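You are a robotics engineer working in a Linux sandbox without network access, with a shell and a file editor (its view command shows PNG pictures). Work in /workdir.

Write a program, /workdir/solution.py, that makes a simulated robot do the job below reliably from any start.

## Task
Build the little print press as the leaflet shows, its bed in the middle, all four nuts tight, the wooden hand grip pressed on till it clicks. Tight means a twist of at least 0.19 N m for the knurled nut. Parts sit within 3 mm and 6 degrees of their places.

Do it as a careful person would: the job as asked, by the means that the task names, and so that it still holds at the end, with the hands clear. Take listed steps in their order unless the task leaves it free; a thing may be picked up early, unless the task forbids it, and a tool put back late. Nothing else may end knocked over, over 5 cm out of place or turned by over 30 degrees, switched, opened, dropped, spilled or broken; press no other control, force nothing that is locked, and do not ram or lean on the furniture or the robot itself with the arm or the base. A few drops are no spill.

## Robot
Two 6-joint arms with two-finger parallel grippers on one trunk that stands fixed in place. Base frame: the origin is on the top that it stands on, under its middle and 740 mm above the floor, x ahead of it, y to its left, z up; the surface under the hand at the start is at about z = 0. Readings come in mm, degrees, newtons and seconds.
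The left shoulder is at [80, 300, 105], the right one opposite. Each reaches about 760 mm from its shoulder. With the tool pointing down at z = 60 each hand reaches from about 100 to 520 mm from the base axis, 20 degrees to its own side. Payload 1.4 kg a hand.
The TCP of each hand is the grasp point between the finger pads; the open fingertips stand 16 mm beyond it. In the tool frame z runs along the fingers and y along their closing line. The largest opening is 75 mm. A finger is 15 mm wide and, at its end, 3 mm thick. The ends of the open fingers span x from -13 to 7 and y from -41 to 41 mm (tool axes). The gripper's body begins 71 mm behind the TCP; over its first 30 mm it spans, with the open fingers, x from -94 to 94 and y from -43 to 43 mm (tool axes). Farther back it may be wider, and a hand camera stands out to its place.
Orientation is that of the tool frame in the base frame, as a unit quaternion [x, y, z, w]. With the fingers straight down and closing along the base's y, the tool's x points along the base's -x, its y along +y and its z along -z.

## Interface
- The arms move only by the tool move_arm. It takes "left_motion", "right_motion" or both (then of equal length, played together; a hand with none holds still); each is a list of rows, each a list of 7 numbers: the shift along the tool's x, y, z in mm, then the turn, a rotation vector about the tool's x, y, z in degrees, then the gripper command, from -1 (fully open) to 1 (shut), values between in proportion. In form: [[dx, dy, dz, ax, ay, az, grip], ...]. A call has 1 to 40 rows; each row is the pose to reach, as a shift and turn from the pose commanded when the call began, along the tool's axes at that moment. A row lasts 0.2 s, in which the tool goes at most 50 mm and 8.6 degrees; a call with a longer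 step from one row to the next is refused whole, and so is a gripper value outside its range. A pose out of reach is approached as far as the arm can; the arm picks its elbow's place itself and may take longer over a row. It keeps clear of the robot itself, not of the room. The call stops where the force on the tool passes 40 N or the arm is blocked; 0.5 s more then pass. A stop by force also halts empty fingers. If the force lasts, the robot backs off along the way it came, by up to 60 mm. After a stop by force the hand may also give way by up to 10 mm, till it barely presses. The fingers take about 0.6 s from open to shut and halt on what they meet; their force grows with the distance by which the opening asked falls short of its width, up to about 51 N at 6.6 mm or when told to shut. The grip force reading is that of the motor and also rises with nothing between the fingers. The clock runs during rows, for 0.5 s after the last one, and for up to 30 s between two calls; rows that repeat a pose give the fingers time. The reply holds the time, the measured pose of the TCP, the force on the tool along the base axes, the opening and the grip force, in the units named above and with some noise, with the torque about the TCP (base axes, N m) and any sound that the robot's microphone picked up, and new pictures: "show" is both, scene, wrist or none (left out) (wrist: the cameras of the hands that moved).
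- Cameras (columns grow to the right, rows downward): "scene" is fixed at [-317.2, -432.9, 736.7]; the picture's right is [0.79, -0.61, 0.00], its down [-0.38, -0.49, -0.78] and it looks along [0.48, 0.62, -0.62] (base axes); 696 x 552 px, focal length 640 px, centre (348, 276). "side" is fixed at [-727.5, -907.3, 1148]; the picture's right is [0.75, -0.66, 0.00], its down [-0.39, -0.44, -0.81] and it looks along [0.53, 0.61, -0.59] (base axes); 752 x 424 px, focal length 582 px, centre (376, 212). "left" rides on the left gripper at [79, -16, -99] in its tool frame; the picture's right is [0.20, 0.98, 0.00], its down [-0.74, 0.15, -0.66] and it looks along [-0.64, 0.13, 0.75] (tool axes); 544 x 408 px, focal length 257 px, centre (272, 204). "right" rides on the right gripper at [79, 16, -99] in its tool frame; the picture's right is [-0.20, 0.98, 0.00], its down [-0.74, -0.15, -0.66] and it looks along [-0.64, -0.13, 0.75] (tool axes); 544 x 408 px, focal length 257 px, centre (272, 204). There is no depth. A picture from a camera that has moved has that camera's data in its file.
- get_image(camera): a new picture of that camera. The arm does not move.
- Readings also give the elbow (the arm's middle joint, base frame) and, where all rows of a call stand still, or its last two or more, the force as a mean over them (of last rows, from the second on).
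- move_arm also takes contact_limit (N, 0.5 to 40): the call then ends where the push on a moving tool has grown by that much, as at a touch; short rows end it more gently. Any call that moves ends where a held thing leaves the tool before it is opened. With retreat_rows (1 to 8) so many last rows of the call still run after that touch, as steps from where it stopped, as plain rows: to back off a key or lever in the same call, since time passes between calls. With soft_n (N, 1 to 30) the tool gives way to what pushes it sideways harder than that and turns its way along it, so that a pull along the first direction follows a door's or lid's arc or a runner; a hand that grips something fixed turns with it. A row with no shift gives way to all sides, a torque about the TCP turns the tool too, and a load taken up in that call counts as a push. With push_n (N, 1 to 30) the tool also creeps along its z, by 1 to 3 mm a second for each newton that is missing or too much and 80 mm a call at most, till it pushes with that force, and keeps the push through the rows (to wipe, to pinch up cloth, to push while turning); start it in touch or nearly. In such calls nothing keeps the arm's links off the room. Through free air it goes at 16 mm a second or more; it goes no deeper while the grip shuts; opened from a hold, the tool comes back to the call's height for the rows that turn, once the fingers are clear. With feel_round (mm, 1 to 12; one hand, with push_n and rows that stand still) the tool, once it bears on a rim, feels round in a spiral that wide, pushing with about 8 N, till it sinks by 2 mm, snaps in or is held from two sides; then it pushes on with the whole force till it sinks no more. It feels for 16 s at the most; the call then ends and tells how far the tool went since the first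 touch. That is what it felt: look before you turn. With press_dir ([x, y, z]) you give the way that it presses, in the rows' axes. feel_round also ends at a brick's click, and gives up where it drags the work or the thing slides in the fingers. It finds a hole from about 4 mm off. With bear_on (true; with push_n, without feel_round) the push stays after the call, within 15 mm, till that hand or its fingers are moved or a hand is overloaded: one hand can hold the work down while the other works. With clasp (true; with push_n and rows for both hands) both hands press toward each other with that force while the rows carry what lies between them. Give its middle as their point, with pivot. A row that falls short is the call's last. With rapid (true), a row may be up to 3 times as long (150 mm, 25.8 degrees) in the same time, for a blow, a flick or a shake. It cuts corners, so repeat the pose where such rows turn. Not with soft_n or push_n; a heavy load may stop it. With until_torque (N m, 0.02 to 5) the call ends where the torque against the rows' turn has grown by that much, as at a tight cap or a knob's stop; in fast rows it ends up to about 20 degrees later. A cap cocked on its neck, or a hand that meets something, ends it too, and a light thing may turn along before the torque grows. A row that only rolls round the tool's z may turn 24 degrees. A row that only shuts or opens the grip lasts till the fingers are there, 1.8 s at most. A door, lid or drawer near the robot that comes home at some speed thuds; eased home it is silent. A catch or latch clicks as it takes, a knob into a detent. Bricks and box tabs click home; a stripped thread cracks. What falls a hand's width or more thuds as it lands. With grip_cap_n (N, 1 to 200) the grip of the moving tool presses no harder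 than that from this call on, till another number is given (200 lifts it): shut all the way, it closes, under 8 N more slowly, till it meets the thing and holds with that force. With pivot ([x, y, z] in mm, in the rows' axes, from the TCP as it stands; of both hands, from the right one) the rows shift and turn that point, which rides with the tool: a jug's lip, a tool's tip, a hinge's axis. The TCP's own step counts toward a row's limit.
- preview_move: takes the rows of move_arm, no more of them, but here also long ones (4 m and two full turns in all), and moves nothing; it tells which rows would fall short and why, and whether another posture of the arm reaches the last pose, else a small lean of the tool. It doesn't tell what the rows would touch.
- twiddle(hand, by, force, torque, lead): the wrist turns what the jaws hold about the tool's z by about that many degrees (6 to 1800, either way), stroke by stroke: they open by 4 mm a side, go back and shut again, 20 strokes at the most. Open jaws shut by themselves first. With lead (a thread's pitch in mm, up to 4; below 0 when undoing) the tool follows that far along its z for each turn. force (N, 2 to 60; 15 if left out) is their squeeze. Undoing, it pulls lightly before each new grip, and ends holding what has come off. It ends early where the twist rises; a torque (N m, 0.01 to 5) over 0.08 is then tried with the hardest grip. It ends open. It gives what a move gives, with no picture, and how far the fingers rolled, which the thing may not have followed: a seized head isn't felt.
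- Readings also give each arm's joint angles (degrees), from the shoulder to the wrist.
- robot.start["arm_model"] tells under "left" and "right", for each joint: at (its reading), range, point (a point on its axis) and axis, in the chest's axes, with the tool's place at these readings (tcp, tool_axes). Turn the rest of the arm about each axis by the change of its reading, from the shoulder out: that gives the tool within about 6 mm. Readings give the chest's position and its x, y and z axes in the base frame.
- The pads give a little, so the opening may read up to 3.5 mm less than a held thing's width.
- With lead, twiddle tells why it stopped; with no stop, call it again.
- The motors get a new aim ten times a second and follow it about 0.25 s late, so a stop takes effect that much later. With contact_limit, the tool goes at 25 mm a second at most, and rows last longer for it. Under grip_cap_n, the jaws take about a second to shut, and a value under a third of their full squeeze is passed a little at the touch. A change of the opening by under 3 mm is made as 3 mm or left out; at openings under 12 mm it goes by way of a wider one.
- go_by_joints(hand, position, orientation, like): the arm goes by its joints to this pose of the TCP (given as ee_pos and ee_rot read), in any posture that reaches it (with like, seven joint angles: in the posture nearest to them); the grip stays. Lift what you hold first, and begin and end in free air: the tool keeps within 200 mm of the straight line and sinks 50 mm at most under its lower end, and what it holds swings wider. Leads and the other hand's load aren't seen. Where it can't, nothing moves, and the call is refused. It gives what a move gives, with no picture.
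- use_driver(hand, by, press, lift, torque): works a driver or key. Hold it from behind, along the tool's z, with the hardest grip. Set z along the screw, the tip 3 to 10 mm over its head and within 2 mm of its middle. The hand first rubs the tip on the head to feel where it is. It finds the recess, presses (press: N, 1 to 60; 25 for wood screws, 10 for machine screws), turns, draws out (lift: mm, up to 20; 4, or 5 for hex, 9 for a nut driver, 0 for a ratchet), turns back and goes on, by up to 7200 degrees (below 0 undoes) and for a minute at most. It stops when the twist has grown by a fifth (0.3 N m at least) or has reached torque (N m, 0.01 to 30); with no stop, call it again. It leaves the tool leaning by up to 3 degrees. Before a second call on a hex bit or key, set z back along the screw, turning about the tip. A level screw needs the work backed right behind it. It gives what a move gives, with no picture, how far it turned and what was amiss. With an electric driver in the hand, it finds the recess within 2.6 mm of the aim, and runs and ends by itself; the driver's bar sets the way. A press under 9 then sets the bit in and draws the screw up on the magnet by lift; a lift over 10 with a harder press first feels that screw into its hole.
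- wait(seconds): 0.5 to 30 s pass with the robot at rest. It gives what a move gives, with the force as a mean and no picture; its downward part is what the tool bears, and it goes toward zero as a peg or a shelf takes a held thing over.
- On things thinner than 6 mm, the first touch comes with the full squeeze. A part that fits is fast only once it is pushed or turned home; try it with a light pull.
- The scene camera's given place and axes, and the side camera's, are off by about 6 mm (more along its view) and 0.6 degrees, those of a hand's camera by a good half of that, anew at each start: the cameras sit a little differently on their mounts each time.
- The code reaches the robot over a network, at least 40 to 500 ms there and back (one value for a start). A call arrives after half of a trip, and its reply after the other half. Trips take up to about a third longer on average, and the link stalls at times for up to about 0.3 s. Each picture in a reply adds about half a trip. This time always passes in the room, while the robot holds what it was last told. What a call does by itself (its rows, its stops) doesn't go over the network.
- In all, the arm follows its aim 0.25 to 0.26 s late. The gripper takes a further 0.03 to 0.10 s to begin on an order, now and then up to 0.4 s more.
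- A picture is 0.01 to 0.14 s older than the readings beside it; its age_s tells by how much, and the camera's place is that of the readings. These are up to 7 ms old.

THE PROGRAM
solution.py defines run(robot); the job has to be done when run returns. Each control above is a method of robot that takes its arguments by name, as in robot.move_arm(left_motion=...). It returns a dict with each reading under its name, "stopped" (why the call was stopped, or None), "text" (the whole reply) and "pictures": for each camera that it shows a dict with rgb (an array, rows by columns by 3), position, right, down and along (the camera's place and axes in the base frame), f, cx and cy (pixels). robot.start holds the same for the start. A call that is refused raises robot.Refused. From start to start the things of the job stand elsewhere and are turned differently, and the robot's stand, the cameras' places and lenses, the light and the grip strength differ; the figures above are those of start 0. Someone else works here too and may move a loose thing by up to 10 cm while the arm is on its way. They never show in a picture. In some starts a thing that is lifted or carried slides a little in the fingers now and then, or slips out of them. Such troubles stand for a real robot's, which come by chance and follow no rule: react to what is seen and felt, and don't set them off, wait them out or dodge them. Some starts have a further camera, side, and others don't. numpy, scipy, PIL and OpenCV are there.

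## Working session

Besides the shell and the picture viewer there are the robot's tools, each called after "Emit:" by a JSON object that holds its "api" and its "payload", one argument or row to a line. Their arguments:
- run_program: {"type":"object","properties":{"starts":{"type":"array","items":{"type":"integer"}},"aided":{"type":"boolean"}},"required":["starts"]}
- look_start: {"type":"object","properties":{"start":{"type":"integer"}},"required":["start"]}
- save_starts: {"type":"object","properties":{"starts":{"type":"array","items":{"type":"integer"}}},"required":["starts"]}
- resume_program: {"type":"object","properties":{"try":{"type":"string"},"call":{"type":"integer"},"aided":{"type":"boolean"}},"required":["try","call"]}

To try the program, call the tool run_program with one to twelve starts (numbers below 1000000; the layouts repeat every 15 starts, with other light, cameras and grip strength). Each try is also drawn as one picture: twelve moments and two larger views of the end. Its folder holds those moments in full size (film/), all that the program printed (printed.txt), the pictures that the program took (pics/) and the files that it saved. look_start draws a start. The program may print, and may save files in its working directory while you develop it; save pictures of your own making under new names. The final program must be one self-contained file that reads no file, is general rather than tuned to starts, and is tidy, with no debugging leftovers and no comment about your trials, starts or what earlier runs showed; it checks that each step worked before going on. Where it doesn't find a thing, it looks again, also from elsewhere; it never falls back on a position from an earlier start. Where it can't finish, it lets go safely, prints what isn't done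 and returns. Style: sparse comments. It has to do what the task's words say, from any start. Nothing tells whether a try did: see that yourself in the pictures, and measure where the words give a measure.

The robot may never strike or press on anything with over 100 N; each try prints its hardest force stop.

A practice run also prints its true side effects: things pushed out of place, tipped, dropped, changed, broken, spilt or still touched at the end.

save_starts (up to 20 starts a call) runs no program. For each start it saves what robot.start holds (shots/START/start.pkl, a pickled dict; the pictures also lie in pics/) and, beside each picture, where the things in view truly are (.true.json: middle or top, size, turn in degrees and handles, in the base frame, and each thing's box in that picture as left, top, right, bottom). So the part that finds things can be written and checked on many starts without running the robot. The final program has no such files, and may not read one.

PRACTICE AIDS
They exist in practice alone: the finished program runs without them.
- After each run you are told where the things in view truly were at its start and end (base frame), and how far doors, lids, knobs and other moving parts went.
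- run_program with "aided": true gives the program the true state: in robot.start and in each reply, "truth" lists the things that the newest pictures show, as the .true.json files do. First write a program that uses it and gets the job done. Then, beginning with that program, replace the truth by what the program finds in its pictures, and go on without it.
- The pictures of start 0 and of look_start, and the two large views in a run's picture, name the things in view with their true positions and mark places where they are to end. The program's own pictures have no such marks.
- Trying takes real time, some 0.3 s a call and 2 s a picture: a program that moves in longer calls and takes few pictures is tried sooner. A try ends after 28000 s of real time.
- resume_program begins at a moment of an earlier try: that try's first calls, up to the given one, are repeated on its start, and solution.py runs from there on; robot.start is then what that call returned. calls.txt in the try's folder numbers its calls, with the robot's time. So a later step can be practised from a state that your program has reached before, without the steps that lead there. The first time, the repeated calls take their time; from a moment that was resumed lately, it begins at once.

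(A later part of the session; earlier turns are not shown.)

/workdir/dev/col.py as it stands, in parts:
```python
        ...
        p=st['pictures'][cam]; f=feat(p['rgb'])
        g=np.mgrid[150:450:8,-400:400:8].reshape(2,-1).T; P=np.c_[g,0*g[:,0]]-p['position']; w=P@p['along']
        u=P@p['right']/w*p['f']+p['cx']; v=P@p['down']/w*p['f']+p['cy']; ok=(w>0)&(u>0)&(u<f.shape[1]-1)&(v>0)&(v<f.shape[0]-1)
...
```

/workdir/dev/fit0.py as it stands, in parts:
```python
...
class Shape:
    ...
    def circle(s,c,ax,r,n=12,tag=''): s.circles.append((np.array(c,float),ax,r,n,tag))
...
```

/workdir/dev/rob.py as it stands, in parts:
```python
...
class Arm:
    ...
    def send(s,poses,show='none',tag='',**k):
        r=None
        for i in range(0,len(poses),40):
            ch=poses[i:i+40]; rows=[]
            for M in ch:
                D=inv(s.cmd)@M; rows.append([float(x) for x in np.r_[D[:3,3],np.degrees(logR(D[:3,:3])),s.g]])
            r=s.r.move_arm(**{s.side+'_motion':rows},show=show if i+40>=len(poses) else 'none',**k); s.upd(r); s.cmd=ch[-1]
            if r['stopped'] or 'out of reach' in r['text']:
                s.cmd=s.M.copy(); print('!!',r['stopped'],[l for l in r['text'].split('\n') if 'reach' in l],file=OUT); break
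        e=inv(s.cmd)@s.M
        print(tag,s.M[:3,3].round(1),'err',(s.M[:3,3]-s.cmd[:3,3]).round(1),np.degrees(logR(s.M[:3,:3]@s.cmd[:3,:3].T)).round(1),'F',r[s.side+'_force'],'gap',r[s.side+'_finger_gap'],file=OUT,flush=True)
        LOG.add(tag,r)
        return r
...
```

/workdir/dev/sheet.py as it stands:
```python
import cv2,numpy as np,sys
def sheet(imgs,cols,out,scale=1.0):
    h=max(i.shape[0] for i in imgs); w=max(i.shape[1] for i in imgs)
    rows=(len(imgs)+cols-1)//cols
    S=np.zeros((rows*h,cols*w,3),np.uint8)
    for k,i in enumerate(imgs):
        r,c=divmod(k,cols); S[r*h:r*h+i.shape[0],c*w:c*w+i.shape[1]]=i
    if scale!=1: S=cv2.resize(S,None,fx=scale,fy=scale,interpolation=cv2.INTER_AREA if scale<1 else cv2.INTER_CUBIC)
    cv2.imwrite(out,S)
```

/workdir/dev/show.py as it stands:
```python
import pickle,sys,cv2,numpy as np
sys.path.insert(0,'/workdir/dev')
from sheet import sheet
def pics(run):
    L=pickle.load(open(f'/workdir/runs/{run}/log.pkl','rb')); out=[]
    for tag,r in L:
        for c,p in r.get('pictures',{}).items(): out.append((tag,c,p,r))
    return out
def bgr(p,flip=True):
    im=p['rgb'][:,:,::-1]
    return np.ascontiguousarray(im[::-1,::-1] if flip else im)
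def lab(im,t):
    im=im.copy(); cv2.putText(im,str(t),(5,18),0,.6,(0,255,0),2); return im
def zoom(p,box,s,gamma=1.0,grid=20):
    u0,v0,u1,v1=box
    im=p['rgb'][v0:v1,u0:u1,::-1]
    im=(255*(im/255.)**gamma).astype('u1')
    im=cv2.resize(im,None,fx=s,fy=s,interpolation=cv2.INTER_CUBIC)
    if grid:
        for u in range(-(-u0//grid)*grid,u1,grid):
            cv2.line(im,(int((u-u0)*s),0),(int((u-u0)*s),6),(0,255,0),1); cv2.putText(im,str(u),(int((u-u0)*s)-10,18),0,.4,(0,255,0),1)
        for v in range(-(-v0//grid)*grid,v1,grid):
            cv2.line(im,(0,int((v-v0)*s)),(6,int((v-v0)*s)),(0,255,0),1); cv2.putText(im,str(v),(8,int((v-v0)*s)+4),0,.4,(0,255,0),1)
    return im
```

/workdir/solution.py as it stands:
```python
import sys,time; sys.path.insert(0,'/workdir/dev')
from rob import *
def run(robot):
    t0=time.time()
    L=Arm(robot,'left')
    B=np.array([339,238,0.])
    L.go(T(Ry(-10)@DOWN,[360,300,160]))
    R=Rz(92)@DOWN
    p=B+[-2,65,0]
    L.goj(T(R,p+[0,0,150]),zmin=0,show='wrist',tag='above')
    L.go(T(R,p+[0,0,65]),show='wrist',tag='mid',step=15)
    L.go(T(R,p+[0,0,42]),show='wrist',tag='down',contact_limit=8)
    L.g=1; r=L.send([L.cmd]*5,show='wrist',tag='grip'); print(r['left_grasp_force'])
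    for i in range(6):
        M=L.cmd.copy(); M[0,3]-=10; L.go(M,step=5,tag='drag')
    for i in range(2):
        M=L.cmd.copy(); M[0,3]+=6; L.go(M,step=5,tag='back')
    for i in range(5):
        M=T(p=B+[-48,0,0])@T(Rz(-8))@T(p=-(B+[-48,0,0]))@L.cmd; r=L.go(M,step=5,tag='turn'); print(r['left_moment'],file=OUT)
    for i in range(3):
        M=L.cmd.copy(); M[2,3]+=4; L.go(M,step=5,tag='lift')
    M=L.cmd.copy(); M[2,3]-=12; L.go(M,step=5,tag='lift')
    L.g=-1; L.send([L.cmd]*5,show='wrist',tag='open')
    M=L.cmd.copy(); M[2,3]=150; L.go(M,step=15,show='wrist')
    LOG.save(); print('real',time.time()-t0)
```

```bash
cd /workdir
mkdir -p src; cat > src/a_geom.py <<'E'
"""Assemble the little print press with two soft arms, guided by the hand cameras."""
import itertools

import cv2
import numpy as np
from scipy import ndimage
from scipy.spatial.transform import Rotation


# ---------------------------------------------------------------- geometry (mm, 4x4 poses)

EYE = np.eye(3)
UP = EYE[2]
RNG = np.random.default_rng(0)


def pose(rot=EYE, pos=(0, 0, 0)):
    m = np.eye(4)
    m[:3, :3], m[:3, 3] = rot, pos
    return m


def shift(x=0.0, y=0.0, z=0.0):
    return pose(pos=(x, y, z))


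def turn(axis, degrees):
    c, s = np.cos(np.radians(degrees)), np.sin(np.radians(degrees))
    i, j = (axis + 1) % 3, (axis + 2) % 3
    m = np.eye(4)
    m[i, i], m[i, j], m[j, i], m[j, j] = c, -s, s, c
    return m


def flat(x, y, z, yaw):
    return shift(x, y, z) @ turn(2, yaw)


def inv(m):
    return pose(m[:3, :3].T, -m[:3, :3].T @ m[:3, 3])


def carry(m, points):
    return np.asarray(points) @ m[:3, :3].T + m[:3, 3]


def exp6(x):
    return pose(cv2.Rodrigues(np.array(x[3:], float))[0], x[:3])


def log6(m):
    return np.r_[m[:3, 3], Rotation.from_matrix(m[:3, :3]).as_rotvec()]


def adjoint(m):
    """Takes a small motion from the axes of m into the axes that m is given in."""
    a = np.zeros((6, 6))
    a[:3, :3] = a[3:, 3:] = m[:3, :3]
    a[:3, 3:] = np.cross(EYE, m[:3, 3]) @ m[:3, :3]
    return a


def spread(mm, degrees):
    return np.diag(np.r_[np.broadcast_to(mm, 3), np.radians(np.broadcast_to(degrees, 3))] ** 2)


def apart(a, b):
    x = log6(inv(a) @ b)
    return np.linalg.norm(x[:3]), np.degrees(np.linalg.norm(x[3:]))


def between(a, b, mm, degrees):
    """Poses on the straight way from a to b, without a."""
    x = log6(inv(a) @ b)
    n = int(max(1, np.ceil(np.linalg.norm(x[:3]) / mm), np.ceil(np.degrees(np.linalg.norm(x[3:])) / degrees)))
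    return [a @ exp6(x * i / n) for i in range(1, n + 1)]


def heading(m):
    return np.degrees(np.arctan2(m[1, 0], m[0, 0]))


def wrap(degrees, period=360):
    return (degrees + period / 2) % period - period / 2


DOWN = turn(1, 180)


def pointing(yaw, pitch=0.0, lean=0.0):
    """The tool's attitude: camera behind, looking along yaw, fingers pitched forward and leant aside."""
    return turn(2, yaw) @ turn(0, lean) @ turn(1, -pitch) @ DOWN


class Shape:
    """Boxes and rods along the axes, with the edges that a camera can find on them."""

    def __init__(self, colour=None):
        self.colour = colour
        self.centres, self.halves, self.axes = np.zeros((0, 3)), np.zeros((0, 3)), np.zeros((0, 3))
        self.painted = np.zeros(0, bool)
        self.points, self.tangents = np.zeros((0, 3)), np.zeros((0, 3))
        self.limbs = []

    def solid(self, centre, half, axis=None, painted=True):
        self.centres, self.halves = np.vstack([self.centres, centre]), np.vstack([self.halves, half])
        self.axes = np.vstack([self.axes, np.zeros(3) if axis is None else EYE[axis]])
        self.painted = np.r_[self.painted, painted]
        return self

    def line(self, p, q, step=3.0):
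        p, d = np.array(p, float), np.subtract(q, p)
        n = max(1, int(np.linalg.norm(d) / step))
        self.points = np.vstack([self.points, p + np.outer(np.arange(n) + 0.5, d / n)])
        self.tangents = np.vstack([self.tangents, np.tile(d / np.linalg.norm(d), (n, 1))])
        return self

    def loop(self, corners, step=3.0):
        for p, q in zip(corners, np.roll(corners, -1, 0)):
            self.line(p, q, step)
        return self

    def ring(self, centre, axis, radius, n=14):
        a = (np.arange(n)[:, None] + 0.5) * 2 * np.pi / n
        u, v = EYE[(axis + 1) % 3], EYE[(axis + 2) % 3]
        self.points = np.vstack([self.points, centre + radius * (np.cos(a) * u + np.sin(a) * v)])
        self.tangents = np.vstack([self.tangents, np.cos(a) * v - np.sin(a) * u])
        return self

    def prism(self, outline, half_width, step=3.0):
        """Edges of an outline in x and z, drawn out along y."""
        for y in (-half_width, half_width):
            self.loop([(x, y, z) for x, z in outline], step)
        for x, z in outline:
            self.line((x, -half_width, z), (x, half_width, z), step * 0.7)
        return self

    def slab(self, half_x, half_y, bottom, top, step=3.0):
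        self.solid((0, 0, (bottom + top) / 2), (half_x, half_y, (top - bottom) / 2))
        return self.prism([(-half_x, bottom), (half_x, bottom), (half_x, top), (-half_x, top)], half_y, step)

    def rod(self, centre, axis, radius, low, high, step=3.0, painted=True):
        middle = np.array(centre, float) + EYE[axis] * (low + high) / 2
        self.solid(middle, np.where(EYE[axis] > 0, (high - low) / 2, radius), axis, painted)
        n = max(1, int((high - low) / step))
        self.limbs.append((middle, axis, radius, ((np.arange(n) + 0.5) / n - 0.5) * (high - low)))
        return self

    def edges(self, eye):
        points, tangents = [self.points], [self.tangents]
        for middle, axis, radius, along in self.limbs:
            out = (eye - middle) * (1 - EYE[axis])
            k = min(1.0, radius / np.linalg.norm(out))
            out /= np.linalg.norm(out)
            for side in (1, -1):
                rim = middle + radius * (k * out + side * np.sqrt(1 - k * k) * np.cross(EYE[axis], out))
                points.append(rim + np.outer(along, EYE[axis]))
                tangents.append(np.tile(EYE[axis], (len(along), 1)))
        return np.vstack(points), np.vstack(tangents)

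    def entry(self, eye, points, grow=0.0):
        """For each solid and ray from eye to a point (reached at 1): where the ray goes in."""
        d = points - eye
        d = np.where(np.abs(d) < 1e-9, 1e-9, d)[None]
        o, half = (eye - self.centres)[:, None], self.halves[:, None] + grow
        a, b = (-half - o) / d, (half - o) / d
        near, far = np.minimum(a, b).max(2), np.maximum(a, b).min(2)
        rods = self.axes.any(1)
        if rods.any():
            across = 1 - self.axes[rods][:, None]
            dd, od = (d * d * across).sum(2), (o[rods] * d * across).sum(2)
            root = od * od - dd * ((o[rods] ** 2 * across).sum(2) - (half[rods] * across).max(2) ** 2)
            width = np.sqrt(np.maximum(root, 0))
            near[rods] = np.where(root > 0, np.maximum(near[rods], (-od - width) / dd), np.inf)
            far[rods] = np.minimum(far[rods], (width - od) / dd)
        return np.where((near < far) & (far > 0), near, np.inf)

    def distance(self, points):
        d = np.abs(points[None] - self.centres[:, None])
        q = d - self.halves[:, None]
        rods = self.axes.any(1)
        if rods.any():
            axes, half = self.axes[rods][:, None], self.halves[rods][:, None]
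            radial = np.sqrt((d[rods] ** 2 * (1 - axes)).sum(2)) - (half * (1 - axes)).max(2)
            q[rods] = np.stack([radial, (q[rods] * axes).sum(2), np.full_like(radial, -1e3)], 2)
        return (np.sqrt((np.maximum(q, 0) ** 2).sum(2)) + np.minimum(q.max(2), 0)).min(0)

    def bounds(self):
        return (self.centres - self.halves).min(0), (self.centres + self.halves).max(0)

    def hull(self):
        """Points on the outside, for clearance checks."""
        return np.vstack([self.edges(eye)[0] for eye in ((500, 900, 0), (-500, 0, 900))])[::2]
E
cat > src/c_vision.py <<'E'


# ---------------------------------------------------------------- pictures

def ramp(x, low, high):
    return np.clip((x - low) / (high - low), 0, 1)


# How much a pixel looks like each paint, from log(R/G), log(B/G) and log(G) less those of the table.
PAINTS = {
    "teal": lambda a, b, g: ramp(-a, 0.4, 0.7),
    "red": lambda a, b, g: ramp(a, 0.32, 0.55),
    "yellow": lambda a, b, g: ramp(-b, 0.25, 0.55) * ramp(-a, -0.35, -0.25),
    "brass": lambda a, b, g: ramp(-b, 0.12, 0.35) * ramp(-a, -0.45, -0.3),
    "black": lambda a, b, g: ramp(b - a, 0.2, 0.45) * ramp(-g, 0.0, 0.35) * ramp(a, -0.6, -0.45),
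    "grey": lambda a, b, g: ramp(b - a, 0.2, 0.45) * ramp(g, -0.85, -0.5) * ramp(a, -0.6, -0.45),
    "white": lambda a, b, g: ramp(b - a, 0.2, 0.42) * ramp(g, -0.3, 0.1) * ramp(a, -0.6, -0.45),
    "clay": lambda a, b, g: ramp(a + 0.4 * b, 0.05, 0.12) * ramp(-a, -0.45, -0.33) * ramp(g, -1.3, -0.9),
    "walnut": lambda a, b, g: ramp(-g + 2 * (a + 0.6 * b), 0.55, 1.0) * ramp(-a, -0.5, -0.35) * ramp(a, -0.13, -0.03),
    "table": lambda a, b, g: ramp(-np.abs(a + 0.4 * b), -0.1, -0.05) * ramp(-np.abs(b + 0.04), -0.26, -0.17),
}
GAMMA = 1.6


def blur(image, sigma):
    return cv2.GaussianBlur(image, (0, 0), sigma)


def lookup(image, uv, how=cv2.INTER_LINEAR):
    return cv2.remap(image, np.asarray(uv, np.float32), None, how, borderMode=cv2.BORDER_CONSTANT)


class View:
    """One picture, with the maps that searching and fitting need."""

    def __init__(self, picture):
        self.rgb = np.asarray(picture["rgb"], np.float32)
        self.f, self.centre = picture["f"], np.array([picture["cx"], picture["cy"]]) - 0.5
        axes = np.c_[picture["right"], picture["down"], picture["along"]]
        self.camera = pose(Rotation.from_matrix(axes).as_matrix(), picture["position"])
        self.doubt = spread(6, 0.6)
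        self.free = np.zeros(self.rgb.shape[:2], np.uint8)
        self.free[3:-3, 3:-3] = 1
        log = np.log(blur(self.rgb, 0.7) + 6)
        tint = np.dstack([log[..., 0] - log[..., 1], log[..., 2] - log[..., 1], log[..., 1]])
        wood = tint[::4, ::4].reshape(-1, 3)
        wood = wood[(np.abs(wood - (0.3, -0.52, 4.9)) < (0.13, 0.18, 0.75)).all(1)]
        self.tint = tint - np.float32(np.median(wood, 0) if len(wood) > 150 else (0.29, -0.48, 4.85))
        self.smooth = blur(self.rgb, 0.6)
        gx, gy = (cv2.Sobel(self.smooth, -1, *order, scale=1 / 8) for order in ((1, 0), (0, 1)))
        xx, yy, xy = (gx * gx).sum(2), (gy * gy).sum(2), (gx * gy).sum(2)
        self.grain = np.dstack([xx - yy, 2 * xy]) / (xx + yy + 60)[..., None]
        self.linear = blur(255 * (self.rgb / 255) ** GAMMA, 0.5)
        self.paints = {}

    def paint(self, colour):
        if colour not in self.paints:
            self.paints[colour] = PAINTS[colour](*self.tint.transpose(2, 0, 1)).astype(np.float32)
        return self.paints[colour]

    def project(self, points):
        return points[..., :2] / np.maximum(points[..., 2:], 1) * self.f + self.centre

    def rays(self, uv):
        uv = np.asarray(uv, float)
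        return np.concatenate([(uv - self.centre) / self.f, np.ones_like(uv[..., :1])], -1)

    def on_level(self, uv, z):
        d = self.rays(uv) @ self.camera[:3, :3].T
        return self.camera[:3, 3] + d * (z - self.camera[2, 3]) / np.minimum(d[..., 2:], -1e-3)

    def shows(self, points):
        return lookup(self.free, self.project(points)[None], cv2.INTER_NEAREST)[0] > 0

    def cover(self, points, margin):
        """Rule out the pixels within the hull of these points (camera axes)."""
        points = points[points[:, 2] > 5]
        if len(points) > 2:
            hull = cv2.convexHull(np.int32(np.clip(self.project(points), -3000, 3000).round()))
            cv2.fillConvexPoly(self.free, hull, 0)
            cv2.polylines(self.free, [hull], True, 0, 2 * margin)


class Outline:
    """The edges of a shape that should show, given its pose in the camera's axes."""

    def __init__(self, view, shape, seen, others):
        eye = inv(seen)[:3, 3]
        points, tangents = shape.edges(eye)
        self.whole = shape.entry(eye, points, -0.3).min(0) >= 1
        keep = self.whole & view.shows(carry(seen, points))
        for other, at in others:
            if keep.any():
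                own = inv(at) @ seen
                hidden = other.entry(carry(own, eye), carry(own, points[keep]), 0.8).min(0) < 1
                keep[np.flatnonzero(keep)[hidden]] = False
        self.share = keep.sum() / max(1, self.whole.sum())
        points, tangents = points[keep], tangents[keep]
        uv = view.project(carry(seen, points))
        along = view.project(carry(seen, points + 0.1 * tangents)) - uv
        length = np.linalg.norm(along, axis=1)
        keep = length > 0.025 * view.f / np.linalg.norm(eye)
        self.points, self.uv = points[keep], uv[keep]
        self.normals = (along[keep] / length[keep, None])[:, ::-1] * (1, -1)
        self.inward = np.zeros(len(self.uv))
        if shape.colour and len(self.uv):
            for side in (1, -1):
                ends = carry(inv(seen), view.rays(self.uv + 1.2 * side * self.normals))
                self.inward += side * np.isfinite(shape.entry(eye, ends)[shape.painted].min(0))

    def slopes(self, view, seen):
        """How a small motion of the shape moves each edge across itself, in pixels."""
        p = carry(seen, self.points)
        push = np.c_[self.normals, -(self.normals * p[:, :2]).sum(1) / p[:, 2]] * view.f / p[:, 2:] @ seen[:3, :3]
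        return np.c_[push, np.cross(self.points, push)]

    def match(self, view, reach):
        """Offset and strength of the nearest clear edge across each sample."""
        t = np.arange(-reach - 1.5, reach + 1.51, 0.5)
        across = self.uv[:, None] + t[:, None] * self.normals[:, None]
        along = self.normals[:, None, ::-1] * (1, -1)
        slope = []
        for image in (view.smooth, view.linear):
            profile = sum(lookup(image, across + k * along, cv2.INTER_CUBIC) for k in (-1, 0, 1)) / 3
            slope.append(np.linalg.norm(profile[:, 2:] - profile[:, :-2], axis=2))
        t, rows = t[2:-2], np.arange(len(self.uv))
        before, here, after = slope[1][:, :-2], slope[1][:, 1:-1], slope[1][:, 2:]
        strength = slope[0][:, 1:-1] * ((here >= before) & (here > after))
        best = (np.sqrt(strength) * np.exp(-(t / reach) ** 2)).argmax(1)
        a, b, c = before[rows, best], here[rows, best], after[rows, best]
        offset = t[best] + 0.25 * (a - c) / np.minimum(a - 2 * b + c, -1e-6)
        return offset, np.sqrt(ramp(strength[rows, best], 3.5, 24))


class Fit:
    """Where a shape stands in a picture: a wide search over the doubt, then a fit to the edges."""

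    def __init__(self, view, shape, guess, doubt, others=(), search=True):
        self.view, self.shape, self.others = view, shape, others
        self.guess, self.seen, self.prior = guess, guess, np.linalg.inv(doubt)
        self.info, self.quality, self.colour, self.share = np.zeros((6, 6)), 0.0, 0.0, 0.0
        self.outline = Outline(view, shape, guess, others)
        if len(self.outline.uv) >= 12:
            if search:
                self.search(doubt)
            self.refine()

    def search(self, doubt):
        view, line = self.view, self.outline
        slopes = line.slopes(view, self.guess)
        gain = slopes.T @ slopes / len(slopes)
        width = np.sqrt(np.trace(gain @ doubt))
        if width < 0.8:
            return
        pick = RNG.permutation(len(slopes))[:170]
        points, (nx, ny), inward = line.points[pick], line.normals[pick].T, line.inward[pick]
        weights = np.float32(np.c_[nx * nx - ny * ny, 2 * nx * ny, inward * nx, inward * ny]).ravel() / len(pick)
        paint = view.paint(self.shape.colour) if self.shape.colour else np.zeros_like(view.free, np.float32)
        maps = np.dstack([view.grain] + [cv2.Sobel(paint, -1, *o, scale=0.4) for o in ((1, 0), (0, 1))])
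        maps *= view.free[..., None]
        tries = RNG.multivariate_normal(np.zeros(6), doubt * 1.5, 1600)
        tries[0] = 0
        sigma = np.clip(width / 3, 1.2, 6)
        while True:
            rot = self.guess[:3, :3] @ Rotation.from_rotvec(tries[:, 3:]).as_matrix()
            uv = view.project(points @ rot.transpose(0, 2, 1) + carry(self.guess, tries[:, :3])[:, None])
            score = lookup(blur(maps, sigma), uv).reshape(len(tries), -1) @ weights * np.hypot(1, 0.7 * sigma)
            score -= 0.005 * ((tries @ self.prior) * tries).sum(1)
            best = tries[np.argsort(-score)[:24]]
            if sigma < 0.9:
                break
            near = np.linalg.inv(self.prior * 2 + gain * 3 / sigma ** 2)
            tries = np.vstack([best, np.repeat(best, 28, 0) + RNG.multivariate_normal(np.zeros(6), near, 24 * 28)])
            sigma *= 0.7
        self.seen = self.guess @ exp6(best[0])

    def refine(self):
        view = self.view
        for reach in (2.5, 2.0, 1.5, 1.5):
            line = self.outline = Outline(view, self.shape, self.seen, self.others)
            if len(line.uv) < 12:
                self.info, self.quality = np.zeros((6, 6)), 0.0
                return
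            offset, strength = line.match(view, reach)
            slopes, away, x = line.slopes(view, self.seen), log6(inv(self.guess) @ self.seen), np.zeros(6)
            for _ in range(4):
                weight = strength ** 2 / (1 + ((offset - slopes @ x) / (0.4 * reach)) ** 2) ** 2 / 0.3 ** 2
                self.info = slopes.T @ (weight[:, None] * slopes)
                x = np.linalg.solve(self.info + self.prior, slopes.T @ (weight * offset) - self.prior @ away)
            self.seen = self.seen @ exp6(x)
            self.quality = np.mean(np.minimum(1, 2 * strength) * (np.abs(offset - slopes @ x) < 0.8))
        self.share = line.share
        rim = line.inward != 0
        if rim.any():
            step = 1.8 * (line.inward[:, None] * line.normals)[rim]
            inside, outside = lookup(view.paint(self.shape.colour), [line.uv[rim] + step, line.uv[rim] - step])
            self.colour = np.mean(inside - outside)
E
cat > src/b_parts.py <<'E'


# ---------------------------------------------------------------- the kit

POST_X, POST_Y, POST_TOP = 52.0, 28.0, 108.0
FORK_X, FORK_Y = 31.0, 65.0
SIGNS = list(itertools.product((1, -1), repeat=2))


def base_shape(px=POST_X, py=POST_Y, top=POST_TOP, r=4.0, fx=FORK_X, fy=FORK_Y, ft=2, fw=8, fs=3.5, fz=31, fh=44, t=10):
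    shape = Shape("black").slab(70, 90, 0, t, 4)
    for sx, sy in SIGNS:
        shape.rod((sx * px, sy * py, 0), 2, r, t + 1, top, 5, False).ring((sx * px, sy * py, top), 2, r, 8)
        x, y = sx * fx, sy * fy
        shape.solid((x, y, (t + fz) / 2), (ft, fw, (fz - t) / 2))
        for side in (1, -1):
            shape.solid((x, y + side * (fw + fs) / 2, (t + fh) / 2), (ft, (fw - fs) / 2, (fh - t) / 2))
            shape.loop([(x + side * ft, y + dy, z) for dy, z in
                        ((-fw, t), (fw, t), (fw, fh), (fs, fh), (fs, fz), (-fs, fz), (-fs, fh), (-fw, fh))], 5)
    return shape


def block_shape(colour, height, notch=0.0, nw=5.0, hx=POST_Y, hr=4.8, length=40, width=8):
    shape = Shape(colour)
    top = [(nw, height), (nw, height - notch), (-nw, height - notch), (-nw, height)] if notch else []
    shape.prism([(-length, 0), (length, 0), (length, height)] + top + [(-length, height)], width, 2.5)
    shape.solid((0, 0, (height - notch) / 2), (length, width, (height - notch) / 2))
    for side in (1, -1):
        shape.solid((side * (length + nw) / 2, 0, height / 2), ((length - nw) / 2, width, height / 2))
        shape.ring((side * hx, 0, height), 2, hr, 20)
    return shape


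def roller_shape(colour, radius, half, pin, back, front, pin2=None):
    shape = Shape(colour).rod((0, 0, 0), 0, radius, -half, half, 2.5)
    for side, end, r in ((-1, back, pin), (1, front, pin2 or pin)):
        shape.ring((side * half, 0, 0), 0, radius, int(2.5 * radius)).ring((side * end, 0, 0), 0, r, 10)
        shape.rod((0, 0, 0), 0, r, *sorted((side * half, side * end)), 2.5, False)
    return shape


def bed_shape(rx=31, ry=19, rz=5, length=86, width=28):
    return Shape("clay").slab(length, width, 0, 8).loop([(rx, ry, 8), (-rx, ry, 8), (-rx, -ry, 8), (rx, -ry, 8)])


def lino_shape():
    return Shape("grey").slab(30, 18, 0, 8, 2)


def nut_shape(r=12.7, z0=5, top=16, hr=4.2, cr=8):
    shape = Shape("black").rod((0, 0, 0), 2, r, z0, top, 2).solid((0, 0, z0 / 2), (cr, cr, z0 / 2), 2)
    return shape.ring((0, 0, top), 2, r, 40).ring((0, 0, z0), 2, r, 40).ring((0, 0, top), 2, hr, 20)


def wheel_shape(r=25, half=9, hr=3.5, cr=9, ch=4):
    shape = Shape("walnut").rod((0, 0, 0), 0, r, -half, half, 2).ring((-half, 0, 0), 0, hr, 16)
    shape.rod((0, 0, 0), 0, cr, half, half + ch, 2, False).ring((half + ch, 0, 0), 0, cr, 20)
    return shape.ring((-half, 0, 0), 0, r, 50).ring((half, 0, 0), 0, r, 50)
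E
cat > dev/build.sh <<'E'
cd /workdir; cat src/*.py > sol.py
E
cat > dev/meas.py <<'E'
import sys; sys.path[:0]=['/workdir','/workdir/dev']
import sol
from sol import *
from show import pics,sheet
import pickle,time
np.set_printoptions(precision=2,suppress=True,linewidth=170)
RINGS=[(16,7.5,-6,3),(-1,7.5,-17,7.5),(-17,8,-27,13),(-38,9,-46,20),(-53,9,-67,25),(-66,10,-93,24)]
def tool(r,side): return pose(Rotation.from_quat(r[side+'_ee_rot']).as_matrix(),r[side+'_ee_pos'])
def mk(p,r,side,margin=8):
    v=View(p); v.X=inv(tool(r,side))@v.camera; gap=r[side+'_finger_gap']; v.r=r; v.side=side
    for sg in (1,-1):
        for pair in zip(RINGS,RINGS[1:]):
            v.cover(carry(inv(v.X),[[x,sg*(gap/2+t),z] for z,a,b,tt in pair for x in (a,b) for t in (0,tt)]),margin)
    v.cover(carry(inv(v.X),[[x,y,z] for x in (9,-93) for y in (-50,50) for z in (-63,-90)]),margin)
    return v
def draw(f,s=3,gamma=.7,pad=12,box=None):
    v=f.view; uv=Outline(v,f.shape,f.seen,f.others).uv
    if len(uv)==0: uv=np.array([[100,100.]])
    if box is None: box=np.r_[np.maximum(uv.min(0)-pad,0),np.minimum(uv.max(0)+pad,v.rgb.shape[1::-1])].astype(int)
    im=(255*(v.rgb[box[1]:box[3],box[0]:box[2],::-1]/255.)**gamma).astype('u1'); im=cv2.resize(im,None,fx=s,fy=s,interpolation=cv2.INTER_CUBIC)
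    for q in uv: cv2.circle(im,tuple(np.int32(np.round(((q+.5-box[:2])*s-.5)*16))),12,(0,255,0),-1,cv2.LINE_AA,4)
    return im
def first(v,shape,O,own=spread((3,3,.5),(.2,.2,3)),cam=spread(5,2)):
    M=inv(v.camera)@O; A=adjoint(inv(M)@inv(v.X)); return Fit(v,shape,M,own+A@cam@A.T)
def bundle(make,par,free,fits,n=6,reach=2,pw=.3,bias=False):
    par=dict(par)
    for it in range(n):
        nP=len(free); N=nP+6*len(fits)+1; H=np.eye(N)*1e-6; g=np.zeros(N); H[:nP,:nP]+=np.eye(nP)*pw; sh=make(**par); H[-1,-1]=1 if bias else 1e9
        for j,f in enumerate(fits):
            f.shape=sh; L=Outline(f.view,sh,f.seen,f.others); off,st=L.match(f.view,reach if it<n-2 else 1.5); eye=inv(f.seen)[:3,3]
            P0=sh.edges(eye)[0]; idx=np.linalg.norm(P0[None]-L.points[:,None],axis=2).argmin(1)
            J=np.zeros((len(off),N)); J[:,nP+6*j:nP+6*j+6]=L.slopes(f.view,f.seen); J[:,-1]=L.inward
            for k,name in enumerate(free):
                for e in (1e-3,-1e-3):
                    P1=make(**{**par,name:par[name]+e}).edges(eye)[0]
                    if len(P1)==len(P0): break
                J[:,k]=((f.view.project(carry(f.seen,P1[idx]))-L.uv)*L.normals).sum(1)/e
            w=st**2/(1+(off/.8)**2)**2/.3**2; H+=J.T@(w[:,None]*J); g+=J.T@(w*off)
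            sl=slice(nP+6*j,nP+6*j+6); H[sl,sl]+=f.prior; g[sl]-=f.prior@log6(inv(f.guess)@f.seen); f.rms=np.sqrt((w*off**2).sum()/w.sum())
        x=np.linalg.solve(H,g)
        for k,name in enumerate(free): par[name]+=x[k]
        for j,f in enumerate(fits): f.seen=f.seen@exp6(x[nP+6*j:nP+6*j+6])
    for f in fits: f.shape=make(**par)
    sd=np.sqrt(np.diag(np.linalg.inv(H)))
    print(' '.join(f'{k}={par[k]:.2f}({sd[i]:.2f})' for i,k in enumerate(free)),'bias %.2f'%x[-1],'rms %.3f'%np.mean([f.rms for f in fits]))
    return par
E
bash dev/build.sh; cat > dev/m3.py <<'E'
from meas import *
P=pics('005_start13')+pics('006_start13')[:3]; O=flat(339,238,0,-178)
for gam in (1.0,1.6,2.2):
    sol.GAMMA=gam
    Fs=[]; t0=time.time()
    for t,c,p,r in P:
        if t in('base','gap','above','mid','down'): Fs.append(first(mk(p,r,c),base_shape(),O))
    print(time.time()-t0,len(Fs),np.array([(f.quality,f.colour) for f in Fs]).T)
    par=dict(px=52,py=28,top=108,r=4.,fx=31,fy=65,ft=2,fw=8,fs=3.5,fz=31,fh=44,t=10)
    par=bundle(base_shape,par,list(par),Fs)
for f in Fs:
    v=f.view; Tt=O@inv(f.seen)@inv(v.X); Tr=v.camera@inv(v.X)
    print('dp',Tt[:3,3]-Tr[:3,3],'drot',np.degrees(log6(Tt@inv(Tr))[3:]),'%.2f'%f.rms,np.delete(v.r['left_joint angles'],2))
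sheet([draw(Fs[i],2.5) for i in (2,8,16)],3,'/workdir/v/a.png')
E
cd dev; python3 m3.py
```

```text
3.192208766937256 18 [[0.73 0.76 0.78 0.8  0.78 0.7  0.75 0.8  0.53 0.79 0.68 0.76 0.76 0.76 0.67 0.76 0.77 0.79]
 [0.92 0.57 0.47 0.82 0.72 0.5  0.73 0.66 0.53 0.61 0.56 0.56 0.59 0.55 0.55 0.86 0.88 0.88]]
px=52.71(0.02) py=28.29(0.01) top=105.97(0.07) r=3.88(0.01) fx=31.55(0.01) fy=65.42(0.02) ft=2.16(0.01) fw=8.09(0.02) fs=3.72(0.04) fz=32.12(0.15) fh=45.14(0.08) t=10.59(0.05) bias -0.00 rms 0.282
3.121023654937744 18 [[0.72 0.76 0.76 0.81 0.78 0.64 0.75 0.79 0.73 0.81 0.72 0.73 0.72 0.7  0.7  0.8  0.79 0.79]
 [0.88 0.54 0.44 0.79 0.69 0.41 0.68 0.62 0.43 0.6  0.5  0.52 0.53 0.5  0.48 0.83 0.86 0.85]]
px=52.52(0.01) py=28.24(0.01) top=107.55(0.08) r=3.91(0.01) fx=31.49(0.01) fy=65.35(0.02) ft=2.27(0.01) fw=8.20(0.02) fs=3.66(0.04) fz=32.97(0.14) fh=46.05(0.08) t=11.25(0.05) bias -0.00 rms 0.265
3.2521190643310547 18 [[0.72 0.65 0.75 0.81 0.76 0.63 0.77 0.77 0.67 0.78 0.72 0.72 0.72 0.73 0.72 0.74 0.77 0.78]
 [0.83 0.5  0.4  0.75 0.65 0.35 0.57 0.59 0.4  0.58 0.47 0.49 0.49 0.45 0.45 0.8  0.83 0.82]]
px=52.39(0.01) py=28.20(0.01) top=108.57(0.07) r=3.94(0.01) fx=31.47(0.01) fy=65.31(0.02) ft=2.38(0.01) fw=8.27(0.02) fs=3.63(0.04) fz=33.38(0.13) fh=46.40(0.09) t=11.55(0.05) bias -0.00 rms 0.253
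dp [1.17 1.88 1.21] drot [-0.1  -1.74 -0.01] 0.22 [11.4  8.1 89.4 77.3 90.9 11.1]
dp [-0.52  1.31  2.3 ] drot [-0.24 -1.76 -0.04] 0.21 [ 16.  -13.3 109.7  69.5  94.   15.4]
dp [-1.53  0.2   3.92] drot [-0.45 -1.35 -0.07] 0.29 [ 25.7 -34.8 123.4  68.4 100.1  23.3]
dp [-2.14  1.5   0.94] drot [ 0.05 -1.68 -0.3 ] 0.27 [12.5  2.4 96.  78.6 94.6 57. ]
dp [-5.04 -0.77  1.8 ] drot [-0.14 -1.45 -0.31] 0.22 [ 10.7   2.8  95.4  82.6  94.8 100.4]
dp [-2.51  0.5   3.66] drot [-0.71 -0.95 -0.04] 0.27 [ 25.9  -4.1 101.8  79.3  99.1  70.9]
dp [ 3.02 -1.69  0.99] drot [-0.39 -1.77 -0.25] 0.26 [ 12.6   2.1  96.1  77.8  87.5 -31.8]
dp [ 2.99 -4.85  1.57] drot [-0.36 -1.55 -0.08] 0.23 [ 14.3   3.3  94.8  80.6  85.3 -75.4]
dp [ 3.44 -1.72  2.37] drot [ 0.03 -1.77 -0.24] 0.24 [ -6.6   2.9  94.8  84.5  70.6 -96.8]
dp [ 1.99 -5.67  1.74] drot [-0.51 -1.42  0.  ] 0.22 [  10.5    0.6   97.5   83.5   84.9 -104.4]
dp [ 1.41 -0.43 -0.5 ] drot [-0.23 -1.57 -0.01] 0.31 [27.7 10.7 86.8 82.4 89.7 27.4]
dp [ 1.34 -0.08 -0.52] drot [-0.28 -1.48 -0.02] 0.31 [27.8 10.7 86.8 82.3 89.9 27.8]
dp [ 1.18 -1.14 -0.42] drot [-0.15 -1.52 -0.18] 0.31 [27.6 10.7 86.8 82.3 89.8 27.8]
dp [ 1.09 -1.2  -0.45] drot [-0.13 -1.53 -0.24] 0.31 [27.6 10.7 86.8 82.3 89.8 27.8]
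dp [ 1.06 -1.25 -0.63] drot [-0.08 -1.54 -0.23] 0.30 [27.6 10.7 86.8 82.3 89.8 27.8]
dp [-4.03  1.37  1.5 ] drot [ 0.45 -1.07 -0.25] 0.21 [-9.4  3.  95.8 81.2 90.1 82.1]
dp [-3.98  2.26  1.38] drot [ 0.23 -1.51 -0.2 ] 0.19 [ -9.7   4.4 113.6  62.1  90.1  82. ]
dp [-3.83  3.27  1.4 ] drot [ 0.18 -1.49 -0.02] 0.19 [ -9.8   4.6 114.   61.7  89.8  81.9]
```

```bash
cd /workdir; ls; ls src dev runs; wc -l src/* dev/*.py
```

```text
dev
pics
runs
shots
sol.py
solution.py
src
start0
v
dev:
__pycache__
build.sh
col.py
fit0.py
kin.py
m2.py
m3.py
mbase.py
meas.py
rob.py
sheet.py
show.py
top.py
truth.py

runs:
002_start3
003_start3
004_start3
005_start13
006_start13
007_start13

src:
a_geom.py
b_parts.py
c_vision.py
  193 src/a_geom.py
   58 src/b_parts.py
  197 src/c_vision.py
   30 dev/col.py
  113 dev/fit0.py
   41 dev/kin.py
   14 dev/m2.py
   14 dev/m3.py
   35 dev/mbase.py
   46 dev/meas.py
   67 dev/rob.py
    9 dev/sheet.py
   24 dev/show.py
   13 dev/top.py
    7 dev/truth.py
  861 total
```

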